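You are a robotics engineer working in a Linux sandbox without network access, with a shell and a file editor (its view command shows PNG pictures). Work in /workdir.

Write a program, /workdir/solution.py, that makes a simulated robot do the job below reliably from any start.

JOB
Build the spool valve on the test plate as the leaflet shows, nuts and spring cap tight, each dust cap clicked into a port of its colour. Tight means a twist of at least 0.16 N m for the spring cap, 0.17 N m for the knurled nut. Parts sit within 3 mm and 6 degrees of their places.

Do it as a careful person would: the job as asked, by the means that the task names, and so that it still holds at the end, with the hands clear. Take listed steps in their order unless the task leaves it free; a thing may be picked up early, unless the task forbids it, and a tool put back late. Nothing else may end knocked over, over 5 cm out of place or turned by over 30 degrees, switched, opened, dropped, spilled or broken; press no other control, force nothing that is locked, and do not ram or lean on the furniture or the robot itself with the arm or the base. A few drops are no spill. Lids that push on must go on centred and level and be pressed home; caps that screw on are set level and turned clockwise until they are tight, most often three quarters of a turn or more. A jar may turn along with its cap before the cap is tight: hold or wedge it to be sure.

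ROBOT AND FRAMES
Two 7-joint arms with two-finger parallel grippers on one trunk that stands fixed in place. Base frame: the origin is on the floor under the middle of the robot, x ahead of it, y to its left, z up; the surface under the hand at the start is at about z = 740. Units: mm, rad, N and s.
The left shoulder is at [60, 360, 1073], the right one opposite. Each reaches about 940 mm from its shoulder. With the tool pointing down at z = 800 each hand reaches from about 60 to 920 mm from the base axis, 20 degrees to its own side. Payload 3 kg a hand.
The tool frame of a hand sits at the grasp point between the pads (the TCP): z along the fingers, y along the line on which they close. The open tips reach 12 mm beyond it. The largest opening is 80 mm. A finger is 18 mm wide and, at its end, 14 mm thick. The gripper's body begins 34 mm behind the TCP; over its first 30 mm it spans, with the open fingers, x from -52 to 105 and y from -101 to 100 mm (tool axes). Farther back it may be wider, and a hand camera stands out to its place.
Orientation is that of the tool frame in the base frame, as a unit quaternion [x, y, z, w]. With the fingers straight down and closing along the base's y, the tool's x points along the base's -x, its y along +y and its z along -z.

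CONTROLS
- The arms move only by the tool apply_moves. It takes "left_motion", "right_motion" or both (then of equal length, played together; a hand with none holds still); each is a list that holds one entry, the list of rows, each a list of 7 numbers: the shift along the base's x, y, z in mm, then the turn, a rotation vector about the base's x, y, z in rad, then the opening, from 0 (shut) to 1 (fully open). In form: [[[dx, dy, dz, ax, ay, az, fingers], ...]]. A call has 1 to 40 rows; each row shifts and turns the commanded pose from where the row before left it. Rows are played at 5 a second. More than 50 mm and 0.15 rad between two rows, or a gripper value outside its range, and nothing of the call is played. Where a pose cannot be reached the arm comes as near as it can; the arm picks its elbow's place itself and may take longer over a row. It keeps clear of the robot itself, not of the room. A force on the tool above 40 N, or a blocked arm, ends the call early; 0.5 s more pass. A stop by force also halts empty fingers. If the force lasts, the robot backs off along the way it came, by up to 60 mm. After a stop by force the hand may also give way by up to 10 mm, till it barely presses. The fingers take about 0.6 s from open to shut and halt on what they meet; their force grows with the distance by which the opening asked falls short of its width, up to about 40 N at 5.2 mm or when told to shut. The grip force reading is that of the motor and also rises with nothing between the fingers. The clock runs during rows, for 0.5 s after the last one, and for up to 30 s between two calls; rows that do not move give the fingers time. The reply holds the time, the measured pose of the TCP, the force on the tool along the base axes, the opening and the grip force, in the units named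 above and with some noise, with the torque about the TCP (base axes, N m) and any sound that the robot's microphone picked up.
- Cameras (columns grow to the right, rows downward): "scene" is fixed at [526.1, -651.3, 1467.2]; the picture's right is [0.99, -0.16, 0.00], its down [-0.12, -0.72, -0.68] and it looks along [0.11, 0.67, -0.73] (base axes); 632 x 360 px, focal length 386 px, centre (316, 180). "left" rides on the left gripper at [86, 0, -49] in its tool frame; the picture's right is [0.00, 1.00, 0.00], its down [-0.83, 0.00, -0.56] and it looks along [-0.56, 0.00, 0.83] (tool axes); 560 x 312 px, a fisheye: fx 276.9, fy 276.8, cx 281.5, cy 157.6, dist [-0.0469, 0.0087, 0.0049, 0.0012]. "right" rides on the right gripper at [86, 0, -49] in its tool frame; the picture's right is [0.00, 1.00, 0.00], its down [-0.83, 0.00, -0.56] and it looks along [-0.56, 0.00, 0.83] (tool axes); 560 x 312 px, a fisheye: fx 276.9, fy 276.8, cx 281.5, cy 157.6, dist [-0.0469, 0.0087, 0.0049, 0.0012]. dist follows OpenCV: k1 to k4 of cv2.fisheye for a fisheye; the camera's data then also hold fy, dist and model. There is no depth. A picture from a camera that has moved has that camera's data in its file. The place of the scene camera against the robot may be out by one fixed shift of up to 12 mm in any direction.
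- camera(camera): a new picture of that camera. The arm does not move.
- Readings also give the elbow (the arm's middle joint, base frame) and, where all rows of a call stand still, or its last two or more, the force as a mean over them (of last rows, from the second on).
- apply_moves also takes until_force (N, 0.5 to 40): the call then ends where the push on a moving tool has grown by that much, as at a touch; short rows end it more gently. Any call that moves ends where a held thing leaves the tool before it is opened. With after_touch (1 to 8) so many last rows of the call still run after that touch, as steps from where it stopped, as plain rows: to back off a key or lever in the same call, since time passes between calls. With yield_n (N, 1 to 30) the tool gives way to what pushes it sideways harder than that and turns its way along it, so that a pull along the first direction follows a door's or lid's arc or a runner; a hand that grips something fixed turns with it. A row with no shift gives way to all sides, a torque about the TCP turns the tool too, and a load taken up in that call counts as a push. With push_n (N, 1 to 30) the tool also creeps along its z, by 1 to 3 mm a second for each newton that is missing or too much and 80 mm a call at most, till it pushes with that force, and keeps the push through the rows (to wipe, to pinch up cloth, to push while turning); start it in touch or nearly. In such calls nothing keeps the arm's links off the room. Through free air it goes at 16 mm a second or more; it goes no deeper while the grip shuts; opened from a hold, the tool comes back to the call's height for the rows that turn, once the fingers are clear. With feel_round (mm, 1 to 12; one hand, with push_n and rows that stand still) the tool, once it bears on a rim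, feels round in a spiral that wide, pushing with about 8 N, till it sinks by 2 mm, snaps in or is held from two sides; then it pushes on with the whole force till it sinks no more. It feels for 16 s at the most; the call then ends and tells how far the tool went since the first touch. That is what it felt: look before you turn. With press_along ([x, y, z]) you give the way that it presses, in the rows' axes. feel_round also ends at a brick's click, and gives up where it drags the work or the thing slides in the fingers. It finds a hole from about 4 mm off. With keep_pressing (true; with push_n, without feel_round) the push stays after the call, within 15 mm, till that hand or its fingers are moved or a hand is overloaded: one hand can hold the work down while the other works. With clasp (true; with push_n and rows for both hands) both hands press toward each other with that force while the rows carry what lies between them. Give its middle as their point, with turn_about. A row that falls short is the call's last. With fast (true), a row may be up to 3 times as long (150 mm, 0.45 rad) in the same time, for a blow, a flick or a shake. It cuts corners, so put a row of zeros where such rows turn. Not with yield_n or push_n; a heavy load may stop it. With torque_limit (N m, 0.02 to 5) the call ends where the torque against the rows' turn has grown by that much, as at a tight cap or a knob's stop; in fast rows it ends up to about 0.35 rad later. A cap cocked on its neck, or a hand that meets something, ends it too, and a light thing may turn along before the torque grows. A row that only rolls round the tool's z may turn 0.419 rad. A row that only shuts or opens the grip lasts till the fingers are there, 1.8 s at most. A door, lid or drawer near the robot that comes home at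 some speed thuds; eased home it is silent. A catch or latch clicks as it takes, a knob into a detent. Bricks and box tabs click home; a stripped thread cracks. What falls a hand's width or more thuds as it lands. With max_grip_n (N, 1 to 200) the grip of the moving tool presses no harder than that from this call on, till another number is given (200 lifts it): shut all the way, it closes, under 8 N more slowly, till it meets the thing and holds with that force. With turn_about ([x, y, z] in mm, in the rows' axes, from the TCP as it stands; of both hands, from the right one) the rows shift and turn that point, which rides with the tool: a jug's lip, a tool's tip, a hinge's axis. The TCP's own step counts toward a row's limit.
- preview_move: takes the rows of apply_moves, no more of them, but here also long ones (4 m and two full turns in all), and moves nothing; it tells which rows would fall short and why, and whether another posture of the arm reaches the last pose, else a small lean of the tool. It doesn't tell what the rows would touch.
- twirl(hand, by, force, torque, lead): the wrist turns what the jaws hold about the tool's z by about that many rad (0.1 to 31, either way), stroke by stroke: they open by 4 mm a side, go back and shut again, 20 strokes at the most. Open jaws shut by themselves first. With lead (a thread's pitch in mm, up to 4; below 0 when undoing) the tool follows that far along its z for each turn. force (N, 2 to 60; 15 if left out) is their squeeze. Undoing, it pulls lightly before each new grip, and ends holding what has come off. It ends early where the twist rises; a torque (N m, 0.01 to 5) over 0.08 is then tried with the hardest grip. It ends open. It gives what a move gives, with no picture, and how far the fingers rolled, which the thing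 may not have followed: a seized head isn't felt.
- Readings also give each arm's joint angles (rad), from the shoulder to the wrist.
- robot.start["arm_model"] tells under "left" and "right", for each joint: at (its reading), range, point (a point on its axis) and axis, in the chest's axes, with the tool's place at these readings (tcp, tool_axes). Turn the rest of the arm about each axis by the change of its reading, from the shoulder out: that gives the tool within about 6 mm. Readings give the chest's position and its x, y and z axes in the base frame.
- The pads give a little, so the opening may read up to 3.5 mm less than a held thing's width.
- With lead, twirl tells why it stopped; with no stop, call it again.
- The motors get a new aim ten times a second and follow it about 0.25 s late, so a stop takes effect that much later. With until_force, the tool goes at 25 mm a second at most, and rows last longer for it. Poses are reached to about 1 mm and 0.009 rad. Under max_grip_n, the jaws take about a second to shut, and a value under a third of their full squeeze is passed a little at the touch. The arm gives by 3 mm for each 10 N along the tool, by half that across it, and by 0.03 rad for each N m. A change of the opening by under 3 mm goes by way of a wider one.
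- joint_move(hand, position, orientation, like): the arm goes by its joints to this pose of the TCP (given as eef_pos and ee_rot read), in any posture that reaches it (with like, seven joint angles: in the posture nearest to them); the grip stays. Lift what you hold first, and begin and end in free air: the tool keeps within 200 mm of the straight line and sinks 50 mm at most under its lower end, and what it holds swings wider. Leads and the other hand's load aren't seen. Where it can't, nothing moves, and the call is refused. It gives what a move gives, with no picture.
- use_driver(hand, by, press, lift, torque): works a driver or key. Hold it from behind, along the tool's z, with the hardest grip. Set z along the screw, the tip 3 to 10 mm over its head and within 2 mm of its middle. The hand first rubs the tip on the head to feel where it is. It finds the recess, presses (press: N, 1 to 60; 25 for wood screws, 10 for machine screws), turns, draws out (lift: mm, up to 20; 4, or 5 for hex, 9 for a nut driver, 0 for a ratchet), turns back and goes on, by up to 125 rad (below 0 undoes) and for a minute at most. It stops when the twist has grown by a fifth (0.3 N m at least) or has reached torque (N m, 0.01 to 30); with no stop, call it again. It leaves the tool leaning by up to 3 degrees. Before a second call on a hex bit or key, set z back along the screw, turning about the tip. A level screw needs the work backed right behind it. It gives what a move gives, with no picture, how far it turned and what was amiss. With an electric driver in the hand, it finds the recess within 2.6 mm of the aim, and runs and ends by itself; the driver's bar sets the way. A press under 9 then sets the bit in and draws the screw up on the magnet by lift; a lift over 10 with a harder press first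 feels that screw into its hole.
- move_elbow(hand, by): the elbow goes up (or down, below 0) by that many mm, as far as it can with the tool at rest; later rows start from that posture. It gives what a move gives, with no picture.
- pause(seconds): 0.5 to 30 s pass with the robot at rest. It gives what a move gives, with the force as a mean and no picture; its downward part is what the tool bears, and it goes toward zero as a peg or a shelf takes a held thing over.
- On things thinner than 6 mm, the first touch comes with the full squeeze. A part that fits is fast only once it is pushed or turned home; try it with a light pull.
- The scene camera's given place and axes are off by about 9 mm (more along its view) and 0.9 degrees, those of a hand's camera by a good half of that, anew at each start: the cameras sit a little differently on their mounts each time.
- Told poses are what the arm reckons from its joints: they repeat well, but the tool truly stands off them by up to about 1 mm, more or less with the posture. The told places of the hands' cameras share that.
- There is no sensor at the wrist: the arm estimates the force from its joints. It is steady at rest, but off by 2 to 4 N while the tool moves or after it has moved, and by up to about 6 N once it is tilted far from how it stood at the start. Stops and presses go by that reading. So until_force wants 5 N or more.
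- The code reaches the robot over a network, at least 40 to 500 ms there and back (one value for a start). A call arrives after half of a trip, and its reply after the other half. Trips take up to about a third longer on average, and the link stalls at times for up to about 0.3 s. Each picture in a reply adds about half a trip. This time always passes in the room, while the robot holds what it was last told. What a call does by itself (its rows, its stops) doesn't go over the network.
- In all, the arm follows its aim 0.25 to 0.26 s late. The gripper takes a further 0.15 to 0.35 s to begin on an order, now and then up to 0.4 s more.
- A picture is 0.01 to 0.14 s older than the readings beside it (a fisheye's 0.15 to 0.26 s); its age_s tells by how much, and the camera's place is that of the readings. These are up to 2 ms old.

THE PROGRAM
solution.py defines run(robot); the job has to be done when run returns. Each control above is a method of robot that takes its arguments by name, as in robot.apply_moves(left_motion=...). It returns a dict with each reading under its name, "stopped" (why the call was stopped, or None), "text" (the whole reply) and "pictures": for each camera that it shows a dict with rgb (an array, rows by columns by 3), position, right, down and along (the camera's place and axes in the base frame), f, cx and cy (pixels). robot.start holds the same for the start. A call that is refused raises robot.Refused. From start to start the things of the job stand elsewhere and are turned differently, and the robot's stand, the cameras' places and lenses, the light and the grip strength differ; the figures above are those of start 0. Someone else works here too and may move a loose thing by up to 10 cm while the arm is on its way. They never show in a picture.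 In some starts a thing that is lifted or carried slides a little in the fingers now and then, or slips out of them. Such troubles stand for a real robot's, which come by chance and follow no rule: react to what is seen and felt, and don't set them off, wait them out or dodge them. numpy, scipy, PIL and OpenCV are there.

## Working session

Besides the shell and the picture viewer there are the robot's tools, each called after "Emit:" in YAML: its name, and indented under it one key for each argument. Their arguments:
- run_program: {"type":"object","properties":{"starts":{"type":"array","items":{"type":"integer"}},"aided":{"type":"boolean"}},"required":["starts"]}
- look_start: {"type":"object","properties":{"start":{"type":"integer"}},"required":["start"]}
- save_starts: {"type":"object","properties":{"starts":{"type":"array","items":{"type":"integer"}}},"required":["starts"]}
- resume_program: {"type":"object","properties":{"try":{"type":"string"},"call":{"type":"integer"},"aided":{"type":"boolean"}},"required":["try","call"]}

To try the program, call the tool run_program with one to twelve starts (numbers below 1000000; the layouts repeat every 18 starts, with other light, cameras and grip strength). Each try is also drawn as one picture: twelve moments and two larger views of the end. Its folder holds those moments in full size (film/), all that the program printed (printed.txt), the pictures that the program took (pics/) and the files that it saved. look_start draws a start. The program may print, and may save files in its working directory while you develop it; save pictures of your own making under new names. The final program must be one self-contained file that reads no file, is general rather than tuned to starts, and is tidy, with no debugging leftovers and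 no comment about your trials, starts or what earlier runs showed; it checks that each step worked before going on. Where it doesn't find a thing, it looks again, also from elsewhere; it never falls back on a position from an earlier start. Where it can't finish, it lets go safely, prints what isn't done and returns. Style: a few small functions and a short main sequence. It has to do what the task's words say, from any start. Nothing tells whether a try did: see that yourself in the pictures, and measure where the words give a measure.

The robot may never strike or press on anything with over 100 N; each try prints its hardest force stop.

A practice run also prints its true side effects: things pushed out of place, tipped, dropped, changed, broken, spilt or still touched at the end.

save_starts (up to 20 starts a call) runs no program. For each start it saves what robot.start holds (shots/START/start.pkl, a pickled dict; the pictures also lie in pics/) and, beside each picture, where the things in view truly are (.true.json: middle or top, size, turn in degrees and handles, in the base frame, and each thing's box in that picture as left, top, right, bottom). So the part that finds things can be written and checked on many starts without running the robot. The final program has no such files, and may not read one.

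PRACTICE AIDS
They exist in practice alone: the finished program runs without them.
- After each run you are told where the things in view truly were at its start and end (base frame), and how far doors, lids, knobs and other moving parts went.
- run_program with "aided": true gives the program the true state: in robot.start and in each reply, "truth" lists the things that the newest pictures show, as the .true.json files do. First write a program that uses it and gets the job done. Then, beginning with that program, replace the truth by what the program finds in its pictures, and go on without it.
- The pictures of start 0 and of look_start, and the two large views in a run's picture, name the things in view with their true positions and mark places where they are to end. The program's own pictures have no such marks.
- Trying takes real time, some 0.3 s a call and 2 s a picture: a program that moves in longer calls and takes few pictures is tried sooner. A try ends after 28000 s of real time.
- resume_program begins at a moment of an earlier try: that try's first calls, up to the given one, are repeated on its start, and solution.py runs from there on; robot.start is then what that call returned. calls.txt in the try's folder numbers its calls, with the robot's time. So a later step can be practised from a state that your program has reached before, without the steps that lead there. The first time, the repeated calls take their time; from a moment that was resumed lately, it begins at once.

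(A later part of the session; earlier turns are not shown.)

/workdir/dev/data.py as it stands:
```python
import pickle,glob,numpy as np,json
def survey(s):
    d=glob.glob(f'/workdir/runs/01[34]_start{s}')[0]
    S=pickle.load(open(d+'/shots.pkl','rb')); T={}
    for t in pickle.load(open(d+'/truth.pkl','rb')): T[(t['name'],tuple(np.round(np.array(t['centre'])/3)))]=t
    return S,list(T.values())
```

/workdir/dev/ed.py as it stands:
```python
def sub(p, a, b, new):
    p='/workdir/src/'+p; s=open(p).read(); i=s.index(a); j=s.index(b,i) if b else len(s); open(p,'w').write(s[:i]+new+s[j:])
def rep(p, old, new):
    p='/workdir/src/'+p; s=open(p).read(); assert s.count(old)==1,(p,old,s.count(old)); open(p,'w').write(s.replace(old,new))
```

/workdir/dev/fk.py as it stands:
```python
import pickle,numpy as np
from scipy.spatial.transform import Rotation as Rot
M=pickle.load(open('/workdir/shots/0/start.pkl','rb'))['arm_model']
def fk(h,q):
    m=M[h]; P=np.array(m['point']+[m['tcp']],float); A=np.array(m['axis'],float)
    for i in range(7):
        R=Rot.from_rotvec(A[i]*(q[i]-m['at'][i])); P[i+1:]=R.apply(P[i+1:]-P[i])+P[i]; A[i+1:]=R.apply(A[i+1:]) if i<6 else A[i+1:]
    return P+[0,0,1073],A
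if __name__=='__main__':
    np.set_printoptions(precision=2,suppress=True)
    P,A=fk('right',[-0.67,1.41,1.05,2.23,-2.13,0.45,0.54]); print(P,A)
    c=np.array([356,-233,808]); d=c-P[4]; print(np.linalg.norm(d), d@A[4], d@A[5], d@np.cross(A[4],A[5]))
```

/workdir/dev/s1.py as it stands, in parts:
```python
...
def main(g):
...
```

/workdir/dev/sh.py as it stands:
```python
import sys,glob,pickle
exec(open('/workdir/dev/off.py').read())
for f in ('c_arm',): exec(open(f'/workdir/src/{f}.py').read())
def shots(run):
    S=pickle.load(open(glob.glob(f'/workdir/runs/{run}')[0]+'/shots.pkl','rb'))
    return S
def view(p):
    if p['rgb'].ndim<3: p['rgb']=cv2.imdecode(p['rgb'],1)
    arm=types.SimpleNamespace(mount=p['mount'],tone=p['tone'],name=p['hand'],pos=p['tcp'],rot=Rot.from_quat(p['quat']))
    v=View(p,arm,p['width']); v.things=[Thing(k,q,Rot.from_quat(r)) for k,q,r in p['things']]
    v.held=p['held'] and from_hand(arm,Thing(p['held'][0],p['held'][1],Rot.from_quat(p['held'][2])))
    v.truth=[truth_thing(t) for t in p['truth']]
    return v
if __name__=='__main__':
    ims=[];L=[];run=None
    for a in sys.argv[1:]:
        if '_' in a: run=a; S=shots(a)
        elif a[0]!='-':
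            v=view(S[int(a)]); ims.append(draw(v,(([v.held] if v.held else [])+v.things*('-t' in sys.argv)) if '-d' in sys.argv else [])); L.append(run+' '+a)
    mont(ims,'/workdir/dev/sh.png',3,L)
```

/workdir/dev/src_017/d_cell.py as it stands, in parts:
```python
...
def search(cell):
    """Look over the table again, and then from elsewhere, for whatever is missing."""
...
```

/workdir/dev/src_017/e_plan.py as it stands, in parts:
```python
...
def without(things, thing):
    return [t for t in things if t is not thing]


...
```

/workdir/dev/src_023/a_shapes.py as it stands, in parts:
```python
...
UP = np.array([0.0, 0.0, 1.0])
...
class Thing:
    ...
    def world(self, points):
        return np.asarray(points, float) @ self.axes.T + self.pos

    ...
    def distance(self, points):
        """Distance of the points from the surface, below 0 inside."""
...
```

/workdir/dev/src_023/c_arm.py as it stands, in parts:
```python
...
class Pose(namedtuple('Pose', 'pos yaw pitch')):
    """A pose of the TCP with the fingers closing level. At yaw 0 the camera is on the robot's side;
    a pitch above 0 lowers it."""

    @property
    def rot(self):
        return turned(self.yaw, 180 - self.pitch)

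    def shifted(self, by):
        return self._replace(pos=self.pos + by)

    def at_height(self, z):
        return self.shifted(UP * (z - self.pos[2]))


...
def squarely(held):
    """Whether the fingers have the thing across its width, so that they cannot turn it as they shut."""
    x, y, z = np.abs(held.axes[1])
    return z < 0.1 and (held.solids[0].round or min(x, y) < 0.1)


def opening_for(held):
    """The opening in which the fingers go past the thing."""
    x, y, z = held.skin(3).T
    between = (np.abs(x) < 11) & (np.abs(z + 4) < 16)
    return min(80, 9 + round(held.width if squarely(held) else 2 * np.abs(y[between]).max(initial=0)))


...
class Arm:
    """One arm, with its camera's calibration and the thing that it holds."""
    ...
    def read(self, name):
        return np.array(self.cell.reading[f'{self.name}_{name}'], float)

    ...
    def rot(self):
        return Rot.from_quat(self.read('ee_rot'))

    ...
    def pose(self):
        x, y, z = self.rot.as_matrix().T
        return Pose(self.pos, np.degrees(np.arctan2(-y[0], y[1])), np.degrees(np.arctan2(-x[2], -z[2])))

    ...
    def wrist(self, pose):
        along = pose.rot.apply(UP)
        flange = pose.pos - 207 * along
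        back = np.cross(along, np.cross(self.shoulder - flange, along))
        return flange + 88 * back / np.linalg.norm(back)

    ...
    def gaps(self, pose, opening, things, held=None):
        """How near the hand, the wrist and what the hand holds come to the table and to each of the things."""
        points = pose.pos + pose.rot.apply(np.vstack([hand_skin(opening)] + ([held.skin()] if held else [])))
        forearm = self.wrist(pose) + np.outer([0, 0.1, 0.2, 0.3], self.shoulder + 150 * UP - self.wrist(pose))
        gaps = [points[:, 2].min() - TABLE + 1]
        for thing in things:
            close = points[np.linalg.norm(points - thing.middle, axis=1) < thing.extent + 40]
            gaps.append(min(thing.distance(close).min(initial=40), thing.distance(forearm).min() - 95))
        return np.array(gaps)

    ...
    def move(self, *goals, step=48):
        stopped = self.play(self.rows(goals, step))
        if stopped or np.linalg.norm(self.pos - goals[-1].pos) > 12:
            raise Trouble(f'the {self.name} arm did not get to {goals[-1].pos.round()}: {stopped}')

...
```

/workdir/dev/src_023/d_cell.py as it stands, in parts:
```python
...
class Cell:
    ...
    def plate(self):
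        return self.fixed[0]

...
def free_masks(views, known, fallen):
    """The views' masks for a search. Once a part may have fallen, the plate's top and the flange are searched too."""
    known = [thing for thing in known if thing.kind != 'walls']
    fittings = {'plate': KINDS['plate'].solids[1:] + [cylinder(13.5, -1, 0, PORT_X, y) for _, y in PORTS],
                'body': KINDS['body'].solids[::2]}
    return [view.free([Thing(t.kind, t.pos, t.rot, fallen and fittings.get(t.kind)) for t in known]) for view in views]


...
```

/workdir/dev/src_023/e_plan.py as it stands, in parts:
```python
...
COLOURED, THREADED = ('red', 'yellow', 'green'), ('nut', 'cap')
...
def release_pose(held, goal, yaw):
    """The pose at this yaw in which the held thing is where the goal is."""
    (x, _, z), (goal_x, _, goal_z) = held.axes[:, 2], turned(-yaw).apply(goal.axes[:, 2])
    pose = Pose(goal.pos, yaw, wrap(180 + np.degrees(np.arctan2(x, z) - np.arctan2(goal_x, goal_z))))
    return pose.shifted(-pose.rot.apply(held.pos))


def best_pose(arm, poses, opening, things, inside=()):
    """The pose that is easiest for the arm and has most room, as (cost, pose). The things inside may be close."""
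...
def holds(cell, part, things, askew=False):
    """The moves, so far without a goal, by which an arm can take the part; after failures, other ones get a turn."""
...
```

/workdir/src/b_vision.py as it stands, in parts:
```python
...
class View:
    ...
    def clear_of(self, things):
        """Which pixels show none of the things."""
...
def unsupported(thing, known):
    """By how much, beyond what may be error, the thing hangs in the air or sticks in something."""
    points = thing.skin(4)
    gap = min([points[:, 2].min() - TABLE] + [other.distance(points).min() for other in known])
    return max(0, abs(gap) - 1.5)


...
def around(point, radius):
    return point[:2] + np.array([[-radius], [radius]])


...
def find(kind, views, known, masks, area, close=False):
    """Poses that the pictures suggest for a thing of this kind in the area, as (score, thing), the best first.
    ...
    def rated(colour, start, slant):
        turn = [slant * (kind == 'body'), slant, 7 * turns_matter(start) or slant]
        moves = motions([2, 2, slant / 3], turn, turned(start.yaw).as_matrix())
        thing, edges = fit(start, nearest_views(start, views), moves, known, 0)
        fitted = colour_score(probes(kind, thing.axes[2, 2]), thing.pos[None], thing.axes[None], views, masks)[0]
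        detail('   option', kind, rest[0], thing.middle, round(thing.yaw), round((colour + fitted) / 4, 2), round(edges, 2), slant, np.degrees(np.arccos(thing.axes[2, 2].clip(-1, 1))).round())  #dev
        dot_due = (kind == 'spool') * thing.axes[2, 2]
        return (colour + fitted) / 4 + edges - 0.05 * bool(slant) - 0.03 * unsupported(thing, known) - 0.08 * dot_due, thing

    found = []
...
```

```bash
cd /workdir && cat > dev/t3.py <<'E'
import sys; sys.argv=['x']
exec(open('/workdir/dev/sh.py').read().split("if __name__")[0]); exec(open('/workdir/dev/fk.py').read().split("if __name__")[0])
P,A=fk('right',[0.52,1.19,-0.42,1.04,0.05,1.83,-0.43]); print(P,A)
S=shots('023_start25'); v=view(S[144])
arm=Arm(None,'right',-1); pose=Pose(np.array([637,-254,788.]),34,-53); print('wrist',arm.wrist(pose))
for t in v.things:
    line=P[3]+np.linspace(0,1,20)[:,None]*(P[4]-P[3]); d=t.distance(line)
    print(t.kind,t.pos,d.min().round(),d.argmin(), arm.gaps(pose,52,[t])[1].round())
E
OMP_NUM_THREADS=1 python3 dev/t3.py; grep -h leant runs/*/log.txt | cut -c1-200 | awk 'NR%6==1' | head -20; for f in $(grep -l leant runs/*/log.txt); do echo $f; grep -m1 -B3 leant $f | cut -c1-200; done
```

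```text
[[  60.   -360.   1073.  ]
 [  60.   -360.   1073.  ]
 [ 314.63 -214.21 1190.46]
 [ 355.57 -229.53 1120.49]
 [ 713.39 -160.62  973.85]
 [ 713.39 -160.62  973.85]
 [ 703.81 -212.71  845.82]
 [ 638.05 -257.89  785.53]] [[ 0.    0.    1.  ]
 [-0.5   0.87  0.  ]
 [ 0.81  0.46  0.37]
 [-0.32  0.87 -0.38]
 [ 0.84  0.07 -0.54]
 [-0.3   0.89 -0.34]
 [-0.66 -0.45 -0.6 ]]
wrist [ 714.38 -160.21  977.23]
plate [701.27 -78.29 765.33] 191.0 19 20.0
walls [701.27 -78.29 765.33] 443.0 19 40.0
leaflet [898.32 -20.63 741.  ] 264.0 19 40.0
holder [ 611.32 -353.56  740.  ] 246.0 19 18.0
body [701.27 -78.29 765.33] 146.0 19 23.0
nut [ 701.35 -136.29  775.33] 183.0 19 33.0
nut [701.2  -20.29 775.33] 223.0 19 40.0
sleeve [701.27 -78.29 765.33] 140.0 19 40.0
spool [701.27 -78.29 765.33] 131.0 19 39.0
seat [701.27 -78.29 858.83] 123.0 19 31.0
spring [701.27 -78.29 870.33] 107.0 19 14.0
red [ 785.21 -390.47  740.  ] 314.0 19 40.0
green [ 797.2  -267.32  740.  ] 246.0 19 40.0
yellow [ 704.63 -475.57  740.  ] 372.0 19 40.0
yellow [491.6   73.74 740.  ] 370.0 15 40.0
cap [ 605.19 -275.3   781.5 ] 194.0 19 3.0
202s/372/39 #134   >  {} l [ 535.7  387.6 1030.3] F [0.5, 1.1, 1.9] T 0.08 w 80.00 ['the left forearm leant on something, up to 54 N', 'hardest press of base, trunk or arm so far: 36 N', 'stopped in r
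893s/1301/56 #434   >  {} r [ 590.8 -390.6 1024.1] F [0.1, -2.0, -0.6] T -0.01 w 32.80 ['the left forearm leant on something, up to 78 N', 'stopped in row 3 (left hand): the arm was blocked']
430s/685/115 #239   >  {} l [442.2 212.9 943.4] F [0.4, 1.1, -0.3] T 0.02 w 79.90 ['the left forearm leant on something, up to 40 N', 'hardest press of base, trunk or arm so far: 31 N', 'stopped in ro
447s/707/123 #252   > pause {} r [ 400.3 -390.2 1059.9] F [0.8, 0.1, 1.9] T 0.03 w 52.80 ['the left forearm leant on something, up to 12 N', 'hardest press of base, trunk or arm so far: 31 N']
472s/744/135 #269   >  {} l [431.  241.9 960. ] F [0.4, 0.5, -1.0] T -0.02 w 79.90 ['the left forearm leant on something, up to 49 N', 'hardest press of base, trunk or arm so far: 42 N', 'stopped in r
281s/482/69 #178   > pause {} r [ 400.4 -390.2 1060. ] F [-1.1, 0.8, -0.8] T -0.09 w 32.60 ['the left forearm leant on something, up to 14 N', 'hardest press of base, trunk or arm so far: 34 N']
327s/580/93 #202   >  {} l [395.8 261.9 973.4] F [0.8, 1.2, 1.3] T -0.09 w 51.60 ['the left forearm leant on something, up to 46 N', 'hardest press of base, trunk or arm so far: 60 N', 'stopped in row
1662s/2038/260 #841   >  {} r [438.2  14.  763.7] F [2.3, 3.9, 0.0] T 0.04 w 27.90 ['the right forearm leant on something, up to 18 N', 'hardest press of base, trunk or arm so far: 44 N']
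1318s/2168/237 #794   >  {'until_force': 7} r [ 637.1 -254.5  788.4] F [-1.5, -1.4, -0.7] T -0.09 w 51.70 ['the right forearm leant on something, up to 11 N']
1324s/2194/237 #801   >  {} r [ 636.7 -254.6  787.2] F [0.4, -2.5, 0.2] T -0.28 w 0.00 ['the right forearm leant on something, up to 31 N', 'hardest press of base, trunk or arm so far: 31 N']
runs/018_start5/log.txt
160s/313/39 #97 ASIDE cap [811.96  -9.44 740.  ] up True right y52 p33 > y75 p33 at [ 490. -150.  740.] cost 3.3
167s/321/39 #101    sighting cap [ 3.81 -2.96  0.  ] edges 0.12 colour 0.01
167s/321/39 #101 TROUBLE the cap is not where it was
202s/372/39 #134   >  {} l [ 535.7  387.6 1030.3] F [0.5, 1.1, 1.9] T 0.08 w 80.00 ['the left forearm leant on something, up to 54 N', 'hardest press of base, trunk or arm so far: 36 N', 'stopped in r
runs/018_start6/log.txt
737s/1098/50 #317   >  {} l [690.8  43.  975.8] F [2.5, 0.5, -1.3] T -0.11 w 0.00 ['heard: thud', 'stopped in row 11 (left hand): the held thing left the tool']
737s/1098/50 #317 TROUBLE the left arm did not get to [702. -30. 975.]: stopped in row 11 (left hand): the held thing left the tool; the commanded pose is now the measured one
821s/1210/54 #380 [65] found spool [675.75 224.55 751.  ] yaw 116.2 tilt 90.0 err [ 13.86 -17.06   0.  ] tilt 90 yaw -154.0 False
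836s/1226/54 #387   >  {} l [654.8 269.5 835.7] F [0.1, 1.4, -0.6] T 0.07 w 30.90 ['the left forearm leant on something, up to 17 N', 'stopped in row 12 (left hand): the arm was blocked (forearm on so
runs/021_start13/log.txt
395s/649/104 #224   > joint_move {'hand': 'right', 'position': [400.0, -390.0, 1060.0], 'orientation': [0.0, 1.0, 0.0, 6.123233995736766e-17], 'like': [-0.1, -0.62, 0, 2.7, 0, 1.07, -0.1]} r [ 400.1 -
411s/663/106 #233 [54] examined yellow [491.49  33.13 749.7 ] yaw 132.6 tilt 90.0 err [ 2.04  0.23 -0.3 ] tilt 90 yaw -136.0 score 0.97 next [(np.float64(0.84), np.float64(0.0), -48), (np.float64(0.84
411s/668/111 #233 STEP body [697.38 -64.24 787.51] up False right y-180 p-50 > y0 p40 at [752.04 -79.11 765.51] cost 6.1
422s/673/111 #234   >  {} l [445.4 205.6 940.1] F [-0.1, 0.1, 0.6] T -0.02 w 79.90 ['the left forearm leant on something, up to 37 N', 'stopped in row 14 (left hand): the arm was blocked (forearm on s
runs/021_start5/log.txt
244s/422/52 #157 [31] hold cap [402.85  59.83 775.16] yaw 52.6 tilt 0.5 err [-0.44  0.86 -0.84] tilt 1 yaw 95.0 slide 0.00 held [27.7   0.3  58.18] edges 0.40 colour 0.45
249s/427/52 #162   >  {'until_force': 6} l [401.7  58.1 804.4] F [1.0, 0.6, 1.8] T 0.04 w 43.60 ['stopped in row 9 (left hand): FORCE']
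253s/442/58 #166 STEP body [474.21 216.96 740.  ] up True left y-38 p0 > y-90 p0 at [701.54 -29.91 764.92] cost 0.2
262s/446/58 #167   >  {} l [399.5 207.4 950.1] F [0.6, -0.3, 1.6] T 0.08 w 51.60 ['the left forearm leant on something, up to 33 N', 'stopped in row 8 (left hand): the arm was blocked']
runs/022_start9/log.txt
763s/1012/147 #372 [81] above nut [445.8   15.47 752.44] yaw 136.6 tilt 90.0 err [-1.01 -0.03 -0.56] tilt 90 yaw 47.0
771s/1021/147 #377 [82] close nut [445.85  15.34 752.4 ] yaw 136.3 tilt 90.0 err [-0.94 -0.13 -0.6 ] tilt 90 yaw 47.0
777s/1027/147 #382 shut [ 5.75  0.44 16.29] 24.1 28.5
790s/1046/148 #389   >  {'until_force': 6} r [440.4  17.1 764.4] F [2.0, 1.5, 3.1] T 0.16 w 24.10 ['the right forearm leant on something, up to 45 N', 'hardest press of base, trunk or arm so far: 44 N
runs/023_start25/log.txt
1303s/2148/237 #785    sighting cap [1.5  0.47 0.  ] edges 0.14 colour 0.94
1309s/2156/237 #787   > joint_move {'hand': 'right', 'position': [634.9423232297623, -254.87727350325693, 990.0], 'orientation': [-0.26508210730768744, 0.8547742321580242, -0.13216506332765912, -0.426
1311s/2159/237 #788 [143] above cap [ 606.69 -274.82  781.59] yaw 34.3 tilt 90.0 err [-39.22 -16.67  19.59] tilt 89 yaw -111.0
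1318s/2168/237 #794   >  {'until_force': 7} r [ 637.1 -254.5  788.4] F [-1.5, -1.4, -0.7] T -0.09 w 51.70 ['the right forearm leant on something, up to 11 N']
```

```bash
cd /workdir && cat > dev/e1.py <<'E'
exec(open('/workdir/dev/ed.py').read())
rep('c_arm.py','''        forearm = self.wrist(pose) + np.outer([0, 0.1, 0.2, 0.3], self.shoulder + 150 * UP - self.wrist(pose))
''','''        wrist = self.wrist(pose)
        bulge = 0.45 * np.cross(pose.rot.apply(UP), wrist - pose.pos)
        forearm = wrist + np.vstack([bulge, np.outer([0, 0.1, 0.2, 0.3], self.shoulder + 150 * UP - wrist)])
''')
E
python3 dev/e1.py; f() { awk -F's/' -v a=$2 -v b=$3 '$1>=a && $1<=b' runs/$1/log.txt | grep -v joint_move | grep -v "found \(red\|green\|yellow\)" | cut -c1-250; }; f 023_start26 800 1060; echo; f 023_start18 900 1000
```

```text
811s/1316/129 #434   >  {'push_n': 8, 'feel_round': 3, 'press_along': [0, 0, -1]} l [702.7 167.8 959.6] F [1.9, -0.5, 6.2] T -0.08 w 21.50 ['the left tool went since the first touch: [2.0, -1.6, -1.7]']
813s/1320/129 #435   >  {'until_force': 8} l [703.2 168.1 959.7] F [1.4, -0.4, 0.8] T -0.07 w 21.50 ['stopped in row 4 (left hand): FORCE']
813s/1320/129 #435 foot 94.12
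830s/1364/129 #436   >  {'push_n': 8, 'feel_round': 3, 'press_along': [0, 0, -1]} l [702.6 165.3 958.4] F [2.7, 1.7, 5.8] T -0.16 w 21.30 ['the left tool went since the first touch: [0.0, -2.6, -1.2]']
832s/1369/129 #437   >  {'until_force': 15} l [702.2 164.7 958.6] F [1.4, -0.9, -0.5] T -0.07 w 21.30 ['stopped in row 6 (left hand): FORCE']
832s/1369/129 #437 foot 93.02
850s/1412/129 #438   >  {'push_n': 8, 'feel_round': 3, 'press_along': [0, 0, -1]} l [700.5 162.5 958.4] F [1.5, 0.3, 6.1] T -0.09 w 21.50 ['the left tool went since the first touch: [-0.8, -2.4, -0.1]']
852s/1416/129 #439   >  {'until_force': 15} l [703.  162.  958.6] F [1.8, -1.3, -0.6] T -0.16 w 21.50 ['stopped in row 7 (left hand): FORCE']
852s/1416/129 #439 foot 93.02
869s/1443/129 #440   >  {'push_n': 8, 'feel_round': 3, 'press_along': [0, 0, -1]} l [704.  159.9 958.4] F [1.7, 0.2, 3.5] T -0.05 w 21.50 ['the left tool went since the first touch: [0.9, -2.4, -0.3]']
869s/1443/129 #440 TROUBLE the spool does not go in
874s/1455/129 #445   >  {'until_force': 15} l [702.8 160.2 963.2] F [1.1, -1.1, -4.9] T -0.23 w 21.50 []
876s/1457/130 #446   >  {'until_force': 15} l [703.1 160.3 972.2] F [-0.6, -1.6, -3.5] T -0.26 w 21.50 []
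885s/1468/131 #448   >  {'until_force': 6} l [461.  199.5 846.4] F [0.2, -0.1, -3.6] T -0.10 w 21.50 ['stopped in row 7 (left hand): FORCE']
890s/1480/139 #452 STEP spool [461.39 199.35 740.15] up True left y-68 p0 > y-60 p0 at [701.42 169.62 765.15] cost 2.1
905s/1490/140 #458    sighting spool [-3.18  1.7   0.  ] edges 0.25 colour 0.29
932s/1516/140 #473    sighting spool [-1.34 -0.66  0.  ] edges 0.16 colour 0.19
940s/1522/140 #476 TROUBLE the spool is not where it was
992s/1593/149 #514 [87] found cap [805.93 138.07 740.  ] yaw -35.5 tilt 0.0 err [-0.07 -0.93 -1.  ] tilt 0 yaw -130.0 0.77 True False
992s/1599/153 #514 [87] found spool [451.71 215.27 740.  ] yaw 73.7 tilt 0.0 err [ 0.71 -0.73 -0.5 ] tilt 0 yaw 71.0 0.86 True True
992s/1602/154 #514 [87] found seat [548.1  111.98 740.  ] yaw -3.4 tilt 0.0 err [ 0.1  -0.02 -0.75] tilt 0 yaw -107.0 1.00 True False
992s/1604/156 #514 [87] found spring [578.87 256.28 740.  ] yaw 55.1 tilt 0.0 err [ 0.87  0.28 -0.15] tilt 0 yaw -170.0 0.65 True False
1032s/1661/164 #528 [90] examined spool [451.45 215.46 740.  ] yaw -63.2 tilt 0.0 err [ 0.45 -0.54 -0.5 ] tilt 0 yaw 71.0 score 0.85 next [(np.float64(0.85), np.float64(1.0), -21), (np.float64(0.85), np.float64(1.0), -107)]
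1032s/1668/171 #528 STEP spool [451.45 215.46 740.  ] up True left y-68 p0 > y-60 p0 at [701.42 169.62 765.15] cost 3.8
1060s/1695/171 #534    sighting spool [0.18 0.11 0.  ] edges 0.37 colour 0.81
1060s/1695/171 #534 [91] above spool [451.63 215.57 739.76] yaw -63.2 tilt 0.0 err [ 0.63 -0.43 -0.74] tilt 0 yaw 71.0

905s/1479/173 #486 [87] close spring [463.91 -40.81 740.06] yaw 27.0 tilt 0.0 err [ 0.91 -0.81 -0.09] tilt 0 yaw -114.0
910s/1484/173 #490 shut [-0.16 -0.01 21.84] 19.2 43.0
912s/1486/173 #491   >  {'until_force': 15} r [463.9 -40.8 771. ] F [1.0, 1.2, -1.2] T -0.08 w 19.20 []
919s/1501/175 #494 [88] hold spring [651.69 -31.2  891.56] yaw 20.1 tilt 0.1 err [ 0.67 -1.18  0.41] tilt 0 yaw -121.0 slide 0.00 held [-0.16 -0.25 21.84] edges 0.53 colour 0.52
919s/1501/175 #494 mark body [-0.06 -0.77  0.  ] 0.00 0.51
926s/1508/175 #498 DROPPED spring [651.59 -30.95 877.16]
926s/1508/175 #498 foot 6.85
943s/1549/175 #499   >  {'push_n': 8, 'feel_round': 3, 'press_along': [0, 0, -1]} r [652.7 -33.1 898.4] F [-0.5, 5.3, 7.8] T 0.00 w 19.00 ['the right tool went since the first touch: [1.0, -2.2, -0.4]']
945s/1554/175 #500   >  {'until_force': 8} r [652.3 -33.4 898.4] F [1.0, 3.0, -0.7] T -0.04 w 19.00 ['stopped in row 4 (right hand): FORCE']
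945s/1554/175 #500 foot 6.25
962s/1605/175 #501   >  {'push_n': 8, 'feel_round': 3, 'press_along': [0, 0, -1]} r [652.4 -32.1 897.9] F [-2.1, -1.3, 9.3] T -0.03 w 19.00 ['the right tool went since the first touch: [0.2, 1.7, -0.8]']
964s/1611/175 #502   >  {'until_force': 15} r [653.7 -30.4 897. ] F [-2.9, -1.3, 22.8] T -0.01 w 19.00 []
964s/1611/175 #502 foot 4.85
981s/1668/175 #503   >  {'push_n': 8, 'feel_round': 3, 'press_along': [0, 0, -1]} r [654.3 -32.5 896.5] F [-1.6, 3.6, 7.7] T 0.04 w 19.00 ['the right tool went since the first touch: [0.4, -2.2, -0.2]']
983s/1674/175 #504   >  {'until_force': 15} r [654.8 -32.  896.4] F [-2.6, 1.2, 20.3] T 0.07 w 19.00 []
983s/1674/175 #504 foot 4.25
1000s/1737/175 #505   >  {'push_n': 8, 'feel_round': 3, 'press_along': [0, 0, -1]} r [654.9 -33.5 896.4] F [-1.0, 6.7, 6.2] T 0.06 w 19.00 ['the right tool went since the first touch: [-0.1, -1.5, 0.1]']
1000s/1737/175 #505 TROUBLE the spring does not go in
```

```bash
cd /workdir && f() { awk -F's/' -v a=$2 -v b=$3 '$1>=a && $1<=b' runs/$1/log.txt | grep -v joint_move | grep -v "found \(red\|green\|yellow\)" | cut -c1-250; }; f 023_start26 690 811; OMP_NUM_THREADS=1 python3 dev/sh.py -d 023_start26 66 67 68 69 70 71 72 73 74
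```

```text
696s/1126/113 #382 [63] close spool [496.06 233.26 750.69] yaw -134.4 tilt 90.0 err [ 0.41 -0.09 -0.31] tilt 90 yaw -45.0
702s/1132/113 #387 shut [23.61 -0.37 43.84] 21.7 34.4
703s/1135/113 #388   >  {'until_force': 15} l [461.9 198.3 767.1] F [1.3, -0.1, -3.0] T -0.01 w 21.70 []
711s/1148/113 #391   >  {'until_force': 6} l [463.  206.  789.9] F [-0.2, 0.0, -1.2] T -0.10 w 21.70 ['stopped in row 10 (left hand): FORCE']
744s/1194/121 #410 [66] examined spool [461.78 197.79 740.  ] yaw 104.8 tilt 0.0 err [-0.22 -0.21 -0.5 ] tilt 0 yaw 66.0 score 0.86 next [(np.float64(0.86), np.float64(1.0), 32), (np.float64(0.86), np.float64(1.0), -152)]
744s/1204/128 #410 STEP spool [461.78 197.79 740.  ] up True left y-68 p0 > y-60 p0 at [701.42 169.62 765.15] cost 1.8
768s/1224/128 #416    sighting spool [0.22 0.17 0.  ] edges 0.36 colour 0.81
768s/1224/128 #416 [67] above spool [462.   197.95 739.76] yaw 104.8 tilt 0.0 err [ 0.   -0.05 -0.74] tilt 0 yaw 66.0
774s/1232/128 #421 [68] close spool [461.74 197.84 739.78] yaw 104.8 tilt 0.0 err [-0.26 -0.16 -0.72] tilt 0 yaw 66.0
778s/1236/128 #424 shut [ -0.54   0.2  100.82] 21.5 35.1
780s/1239/128 #425   >  {'until_force': 15} l [461.3 197.8 849.4] F [-0.2, -1.2, -3.8] T -0.03 w 21.50 []
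788s/1255/129 #428 [69] hold spool [702.44 169.29 867.38] yaw 112.0 tilt 0.7 err [ 9.9  -8.87  6.88] tilt 6 yaw 71.0 slide -0.01 held [ -0.54   0.26 100.82] edges 0.19 colour 0.26
788s/1255/129 #428 mark body [-0.06 -0.41  0.  ] 0.00 0.43
794s/1270/129 #433   >  {'until_force': 8} l [701.  169.  961.2] F [2.0, -0.3, 2.3] T -0.12 w 21.50 ['stopped in row 4 (left hand): FORCE']
794s/1270/129 #433 foot 95.62
811s/1316/129 #434   >  {'push_n': 8, 'feel_round': 3, 'press_along': [0, 0, -1]} l [702.7 167.8 959.6] F [1.9, -0.5, 6.2] T -0.08 w 21.50 ['the left tool went since the first touch: [2.0, -1.6, -1.7]']
```

View /workdir/dev/sh.png

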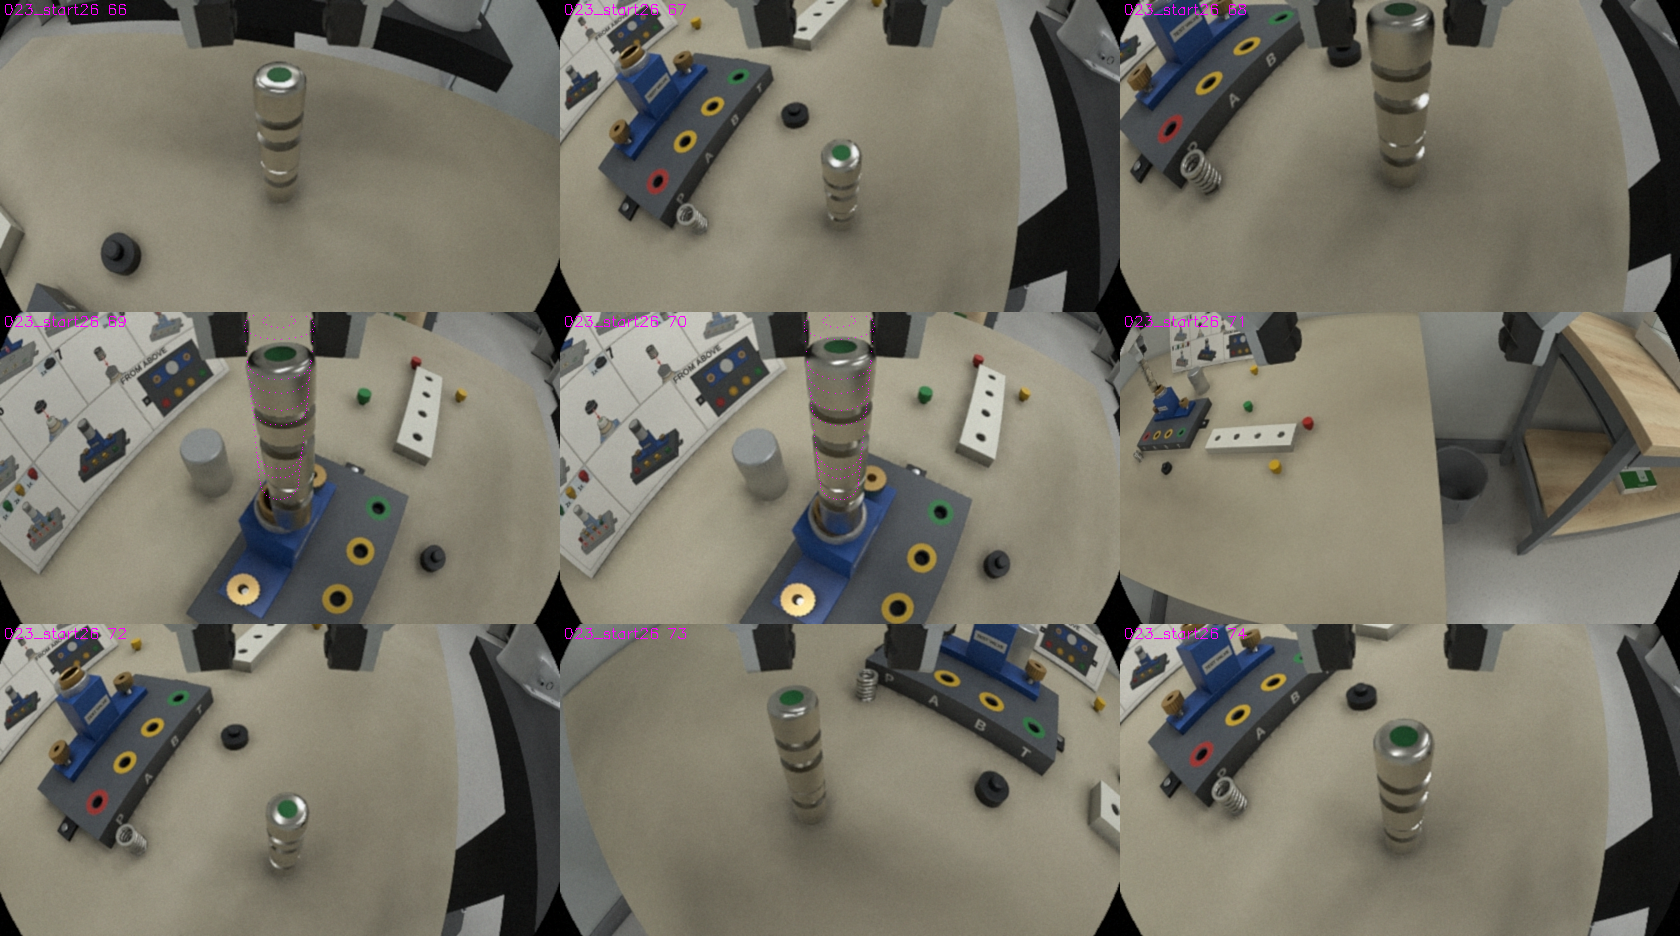

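```bash
cd /workdir && cat > dev/t4.py <<'E'
import re,glob,numpy as np
n=0
for f in sorted(glob.glob('/workdir/runs/*/log.txt')):
    for l in open(f):
        m=re.search(r'\[(\d+)\] hold (\w+) .*? tilt ([\d.]+) err \[(.*?)\] tilt (\d+) yaw \S+ slide (\S+) held \[(.*?)\] edges (\S+) colour (\S+)',l)
        if m:
            n+=1; e=np.array(m[4].split(),float)
            if np.linalg.norm(e)>2.6 or int(m[5])>1 or float(m[6])<-1.2 or float(m[8])<0.27: print(f.split('/')[-2],m[1],m[2],'est tilt',m[3],'err',e,'tilt',m[5],'slide',m[6],'edges',m[8],m[9])
print(n)
E
python3 dev/t4.py
```

```text
018_start13 34 yellow est tilt 90.0 err [-0.58  0.33 -0.95] tilt 89 slide 0.00 edges 0.35 0.55
018_start3 61 yellow est tilt 0.3 err [ 0.19  0.66 -1.21] tilt 1 slide -1.50 edges 0.59 0.76
018_start3 65 yellow est tilt 0.3 err [-0.36  0.48 -0.96] tilt 0 slide -1.50 edges 0.63 0.86
018_start4 80 spring est tilt 0.2 err [ 1.06  2.36 -0.27] tilt 0 slide -0.50 edges 0.47 0.66
018_start8 54 sleeve est tilt 89.7 err [-0.52 -0.02  0.17] tilt 90 slide 0.00 edges 0.49 0.34
018_start8 57 sleeve est tilt 0.2 err [-0.94 -0.83  0.23] tilt 180 slide -0.50 edges 0.61 0.74
018_start8 60 sleeve est tilt 0.3 err [-0.26 -0.06 -0.33] tilt 180 slide 0.00 edges 0.62 0.71
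021_start13 31 yellow est tilt 89.9 err [-1.05 -0.32 -0.01] tilt 89 slide -0.01 edges 0.34 0.45
021_start14 42 sleeve est tilt 89.9 err [ 0.98 -0.72 -0.78] tilt 90 slide -3.50 edges 0.47 0.37
021_start14 48 sleeve est tilt 0.1 err [-1.    0.02 -0.47] tilt 180 slide -0.00 edges 0.64 0.98
021_start2 99 spool est tilt 0.4 err [-0.32 -0.43  0.1 ] tilt 1 slide -2.00 edges 0.49 0.51
022_start10 33 nut est tilt 0.4 err [-1.38 -1.18 -0.14] tilt 0 slide -0.01 edges 0.26 0.00
022_start12 54 nut est tilt 0.3 err [-0.22  0.74  0.82] tilt 1 slide -2.00 edges 0.50 0.43
022_start13 89 nut est tilt 0.2 err [ 0.85 -1.41 -0.92] tilt 0 slide -1.50 edges 0.40 0.18
022_start13 110 nut est tilt 0.4 err [ 1.   -1.09  0.37] tilt 0 slide 0.00 edges 0.24 0.13
022_start13 118 spool est tilt 0.2 err [ 2.21  1.82 -1.06] tilt 1 slide 0.00 edges 0.38 0.30
022_start5 76 nut est tilt 0.4 err [-1.52  4.04  9.5 ] tilt 0 slide 0.00 edges 0.22 0.00
022_start5 86 nut est tilt 0.6 err [ 1.74  0.85 -0.27] tilt 1 slide 0.01 edges 0.26 0.00
022_start6 85 nut est tilt 0.5 err [-0.07 -1.63  0.85] tilt 0 slide -0.00 edges 0.24 0.00
022_start9 96 nut est tilt 0.7 err [1.1  0.33 0.85] tilt 1 slide 0.00 edges 0.19 0.00
023_start22 212 spool est tilt 0.3 err [0.63 0.29 0.02] tilt 0 slide -1.50 edges 0.53 0.46
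023_start26 34 nut est tilt 0.5 err [ 0.49  2.85 -1.36] tilt 0 slide -1.50 edges 0.61 0.79
023_start26 69 spool est tilt 0.7 err [ 9.9  -8.87  6.88] tilt 6 slide -0.01 edges 0.19 0.26
023_start26 101 spring est tilt 0.3 err [ 2.22 -1.79  0.09] tilt 1 slide -0.00 edges 0.47 0.55
023_start34 130 spring est tilt 0.7 err [-0.09 -0.74 -0.21] tilt 2 slide -3.00 edges 0.50 0.57
023_start35 125 spring est tilt 0.7 err [-0.9   0.95 -0.49] tilt 0 slide -11.50 edges 0.51 0.63
308
```

```bash
cd /workdir && awk 'length>120 && !/#dev$/ {print FILENAME": "FNR": "length}' src/*.py | wc -l; awk 'length>120 && !/#dev$/ {print FILENAME":"FNR": "$0}' src/*.py; OMP_NUM_THREADS=1 timeout 550 python3 dev/p4.py 2>&1 | tail -30 | cut -c1-250
```

```text
16
src/b_vision.py:65:         change = np.maximum(new - cv2.dilate(old, window), cv2.erode(old, window) - new) / np.float32([0.15, 0.05, 0.05])
src/b_vision.py:109:         return [(sheet, colour, -1.2), (middle, colour, -0.7), (front, colour, 0.7), (end, colour, 0.35), (end * [1, -1, 1], colour, 0.35)]
src/b_vision.py:121:         return [(np.vstack([knurl, plain]), colour, 1), (outer, colour, -0.6), (knurl, 'wire', 0.5), (plain, 'wire', -0.5)]
src/b_vision.py:301:         return (colour + fitted) / 4 + edges - 0.05 * bool(slant) - 0.03 * unsupported(thing, known) - 0.08 * dot_due, thing
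src/c_arm.py:44:     line = np.vstack([np.linspace(a, b, int(np.hypot(*np.subtract(a, b)) // 8) + 2) for a, b in zip(corners, corners[1:])])
src/c_arm.py:139:         return [Pose(start.pos + (goal.pos - start.pos) * t, start.yaw + turn * t, start.pitch + (goal.pitch - start.pitch) * t)
src/d_cell.py:65:         cell.move_both(*[Pose(np.array([x - shift, y - shift * 0.3, 990]), yaw + shift * 0.3, pitch) for x, y, yaw, pitch in pair])
src/d_cell.py:95:         misses = [(view.project(centres[k]) - pixel) * np.linalg.norm(centres[k] - view.eye) / 250 for view, k, pixel in seen]
src/d_cell.py:136:     found = find(part.kind, views, cell.things, free_masks(views, cell.things, True), around(part.middle, 45), close=True)
src/e_plan.py:38:     anchors = [part.world(main.mid)] + [part.world(UP * z) for z in (14, part.height - 28, part.height - 14) if part.height > 60]
src/e_plan.py:88:         if not squarely(held) or abs(z) > 0.1 or not any(-56 < release_pose(held, goal, t).pitch < 46 for t in turns[:2]):
src/e_plan.py:92:         cost, pose = best_pose(move.arm, [p for p in poses if -56 < p.pitch < 46], opening_for(held), without(things, move.part))
src/e_plan.py:100:     moves = sorted((move for part in parts if part.kind == step.kind and part.upright for move in holds(cell, part, things)
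src/e_plan.py:122:     spots = plate.world([[x, y, -25] for x in range(-330, 30, 30) for y in range(-420, 421, 30) if np.hypot(x, y) > 195])
src/e_plan.py:130:     """A move to a free place: upright and ready for the step if that can be, else handy to be stood up, else as it is."""
src/f_handle.py:52:     shifts = np.array([axes[:, 1] * y - UP * drop for y in np.linspace(-1.5, 1.5, 7) for drop in np.linspace(0, 12, 25)])
   (nut/nut) nut [ 500. -164.] r y120 p0>90,0 c0.8 to [430.5 110.  740. ] up True
   (nut/nut) nut [ 759. -154.] r y60 p0>90,0 c0.1 to [490.5  20.  740. ] up True
   yellow r y38 p33>60,33 c3.3;  20s
9: 
    25s
10: 
    18s
11: 
    19s
12: 
   (sleeve/sleeve) sleeve [794.   6.] r y45 p25>120,25 c3.0 to [430.5 -80.  740. ] up True
   (nut/nut) nut [800. -44.] r y38 p15>90,15 c3.2 to [490.5  10.  740. ] up True
   yellow r y90 p33>75,33 c4.0;  27s
13: 
   (nut/nut) nut [ 844. -112.] r y45 p15>90,15 c3.8 to [510.5 -80.  740. ] up True
   (cap/cap) cap [ 864. -237.] r y30 p25>105,25 c2.9 to [ 450.5 -200.   740. ] up True
   (yellow/yellow) yellow [ 758.78 -241.3 ] r y49 p0>135,0 c1.6 to [488.28  32.22 749.7 ] up False
   (yellow/yellow) yellow [488.28  32.22] r y135 p-53>150,37 c3.8 to [450.5  40.  740. ] up True
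   (green/green) green [ 805. -167.] r y0 p0>90,0 c1.5 to [420.5 -50.  740. ] up True
   sleeve r y45 p15>60,15 c5.6; spool l y-52 p25>-60,25 c4.5; seat l y-15 p25>-60,25 c4.5; spring l y-60 p25>-45,25 c3.8;  47s
14: 
   (sleeve/sleeve) sleeve [747.  33.] l y-68 p0>-105,0 c0.8 to [ 410.5 -110.   740. ] up True
    22s
15: 
   (cap/cap) cap [ 855. -279.] r y22 p15>75,15 c2.7 to [ 540.5 -110.   740. ] up True
   body r y36 p33>0,33 c4.3; spool l y-68 p25>-60,25 c4.5; seat l y-60 p25>-60,25 c4.3; yellow r y82 p33>60,33 c3.6;  23s
16: 
    14s
17: 
   yellow r y-180 p25>75,25 c7.7;  18s
```

```bash
cd /workdir && cat > dev/e1.py <<'E'
exec(open('/workdir/dev/ed.py').read())
rep('b_vision.py','''        change = np.maximum(new - cv2.dilate(old, window), cv2.erode(old, window) - new) / np.float32([0.15, 0.05, 0.05])
        self.novel = np.clip(cv2.dilate(change.max(2), window) + ~self.clear_of(parts), 0.1, 1)''','''        change = np.maximum(new - cv2.dilate(old, window), cv2.erode(old, window) - new)
        change = (change / np.float32([0.15, 0.05, 0.05])).max(2)
        self.novel = np.clip(cv2.dilate(change, window) + ~self.clear_of(parts), 0.1, 1)''')
rep('b_vision.py','''(front, colour, 0.7), (end, colour, 0.35), (end * [1, -1, 1], colour, 0.35)]''','''(front, colour, 0.7),
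                (end, colour, 0.35), (end * [1, -1, 1], colour, 0.35)]''')
rep('b_vision.py','''(outer, colour, -0.6), (knurl, 'wire', 0.5), (plain, 'wire', -0.5)]''','''(outer, colour, -0.6),
                (knurl, 'wire', 0.5), (plain, 'wire', -0.5)]''')
rep('b_vision.py','''        dot_due = (kind == 'spool') * thing.axes[2, 2]
        return (colour + fitted) / 4 + edges - 0.05 * bool(slant) - 0.03 * unsupported(thing, known) - 0.08 * dot_due, thing''','''        dot_due = (kind == 'spool') * thing.axes[2, 2]
        doubt = 0.05 * bool(slant) + 0.03 * unsupported(thing, known) + 0.08 * dot_due
        return (colour + fitted) / 4 + edges - doubt, thing''')
rep('c_arm.py','''    line = np.vstack([np.linspace(a, b, int(np.hypot(*np.subtract(a, b)) // 8) + 2) for a, b in zip(corners, corners[1:])])''','''    line = np.vstack([np.linspace(a, b, int(np.hypot(*np.subtract(a, b)) // 8) + 2)
                      for a, b in zip(corners, corners[1:])])''')
rep('c_arm.py','''        return [Pose(start.pos + (goal.pos - start.pos) * t, start.yaw + turn * t, start.pitch + (goal.pitch - start.pitch) * t)
                for t in np.arange(1, count + 1) / count]''','''        shift, tilt = goal.pos - start.pos, goal.pitch - start.pitch
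        return [Pose(start.pos + shift * t, start.yaw + turn * t, start.pitch + tilt * t)
                for t in np.arange(1, count + 1) / count]''')
rep('d_cell.py','''yaw + shift * 0.3, pitch) for x, y, yaw, pitch in pair])''','''yaw + shift * 0.3, pitch)
                         for x, y, yaw, pitch in pair])''')
rep('d_cell.py','''view.eye) / 250 for view, k, pixel in seen]''','''view.eye) / 250
                  for view, k, pixel in seen]''')
rep('d_cell.py','''    found = find(part.kind, views, cell.things, free_masks(views, cell.things, True), around(part.middle, 45), close=True)''','''    masks = free_masks(views, cell.things, True)
    found = find(part.kind, views, cell.things, masks, around(part.middle, 45), close=True)''')
rep('e_plan.py','''    anchors = [part.world(main.mid)] + [part.world(UP * z) for z in (14, part.height - 28, part.height - 14) if part.height > 60]''','''    near_ends = [UP * z for z in (14, part.height - 28, part.height - 14) if part.height > 60]
    anchors = part.world([main.mid] + near_ends)''')
rep('e_plan.py','''        if not squarely(held) or abs(z) > 0.1 or not any(-56 < release_pose(held, goal, t).pitch < 46 for t in turns[:2]):
            continue
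        slack = UP * (4 if goal.upright else 7)
        poses = [release_pose(held, goal, yaw).shifted(slack) for yaw in turns]
        cost, pose = best_pose(move.arm, [p for p in poses if -56 < p.pitch < 46], opening_for(held), without(things, move.part))''','''        if not squarely(held) or abs(z) > 0.1 or not any(release_pose(held, goal, t).possible for t in turns[:2]):
            continue
        slack = UP * (4 if goal.upright else 7)
        poses = [pose.shifted(slack) for yaw in turns if (pose := release_pose(held, goal, yaw)).possible]
        cost, pose = best_pose(move.arm, poses, opening_for(held), without(things, move.part))''')
rep('c_arm.py','''    def shifted(self, by):''','''    @property
    def possible(self):
        return -56 < self.pitch < 46

    def shifted(self, by):''')
rep('e_plan.py','''    moves = sorted((move for part in parts if part.kind == step.kind and part.upright for move in holds(cell, part, things)
                    if move.grasp.pitch == 0 or step.kind not in THREADED), key=lambda move: move.cost)
''','''    moves = [move for part in parts if part.kind == step.kind and part.upright for move in holds(cell, part, things)
             if move.grasp.pitch == 0 or step.kind not in THREADED]
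    moves.sort(key=lambda move: move.cost)
''')
rep('e_plan.py','''    spots = plate.world([[x, y, -25] for x in range(-330, 30, 30) for y in range(-420, 421, 30) if np.hypot(x, y) > 195])''','''    grid = itertools.product(range(-330, 30, 30), range(-420, 421, 30))
    spots = plate.world([[x, y, -25] for x, y in grid if np.hypot(x, y) > 195])''')
rep('e_plan.py','''"""A move to a free place: upright and ready for the step if that can be, else handy to be stood up, else as it is."""''','''"""A move to a free place: upright and ready for the step, or else handy to be stood up, or else as it is."""''')
rep('f_handle.py','''    shifts = np.array([axes[:, 1] * y - UP * drop for y in np.linspace(-1.5, 1.5, 7) for drop in np.linspace(0, 12, 25)])''','''    shifts = np.array([axes[:, 1] * y / 2 - UP * drop / 2 for y in range(-3, 4) for drop in range(25)])''')
E
python3 dev/e1.py; awk 'length>120 && !/#dev$/ {print FILENAME":"FNR": "$0}' src/*.py; OMP_NUM_THREADS=1 timeout 550 python3 dev/p4.py 2>&1 | tail -12 | cut -c1-250; python3 dev/build.py
```

```text
   (green/green) green [ 805. -167.] r y0 p0>90,0 c1.5 to [420.5 -50.  740. ] up True
   sleeve r y45 p15>60,15 c5.6; spool l y-52 p25>-60,25 c4.5; seat l y-15 p25>-60,25 c4.5; spring l y-60 p25>-45,25 c3.8;  43s
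14: 
   (sleeve/sleeve) sleeve [747.  33.] l y-68 p0>-105,0 c0.8 to [ 410.5 -110.   740. ] up True
    20s
15: 
   (cap/cap) cap [ 855. -279.] r y22 p15>75,15 c2.7 to [ 540.5 -110.   740. ] up True
   body r y36 p33>0,33 c4.3; spool l y-68 p25>-60,25 c4.5; seat l y-60 p25>-60,25 c4.3; yellow r y82 p33>60,33 c3.6;  22s
16: 
    15s
17: 
   yellow r y-180 p25>75,25 c7.7;  19s
1526 lines
```

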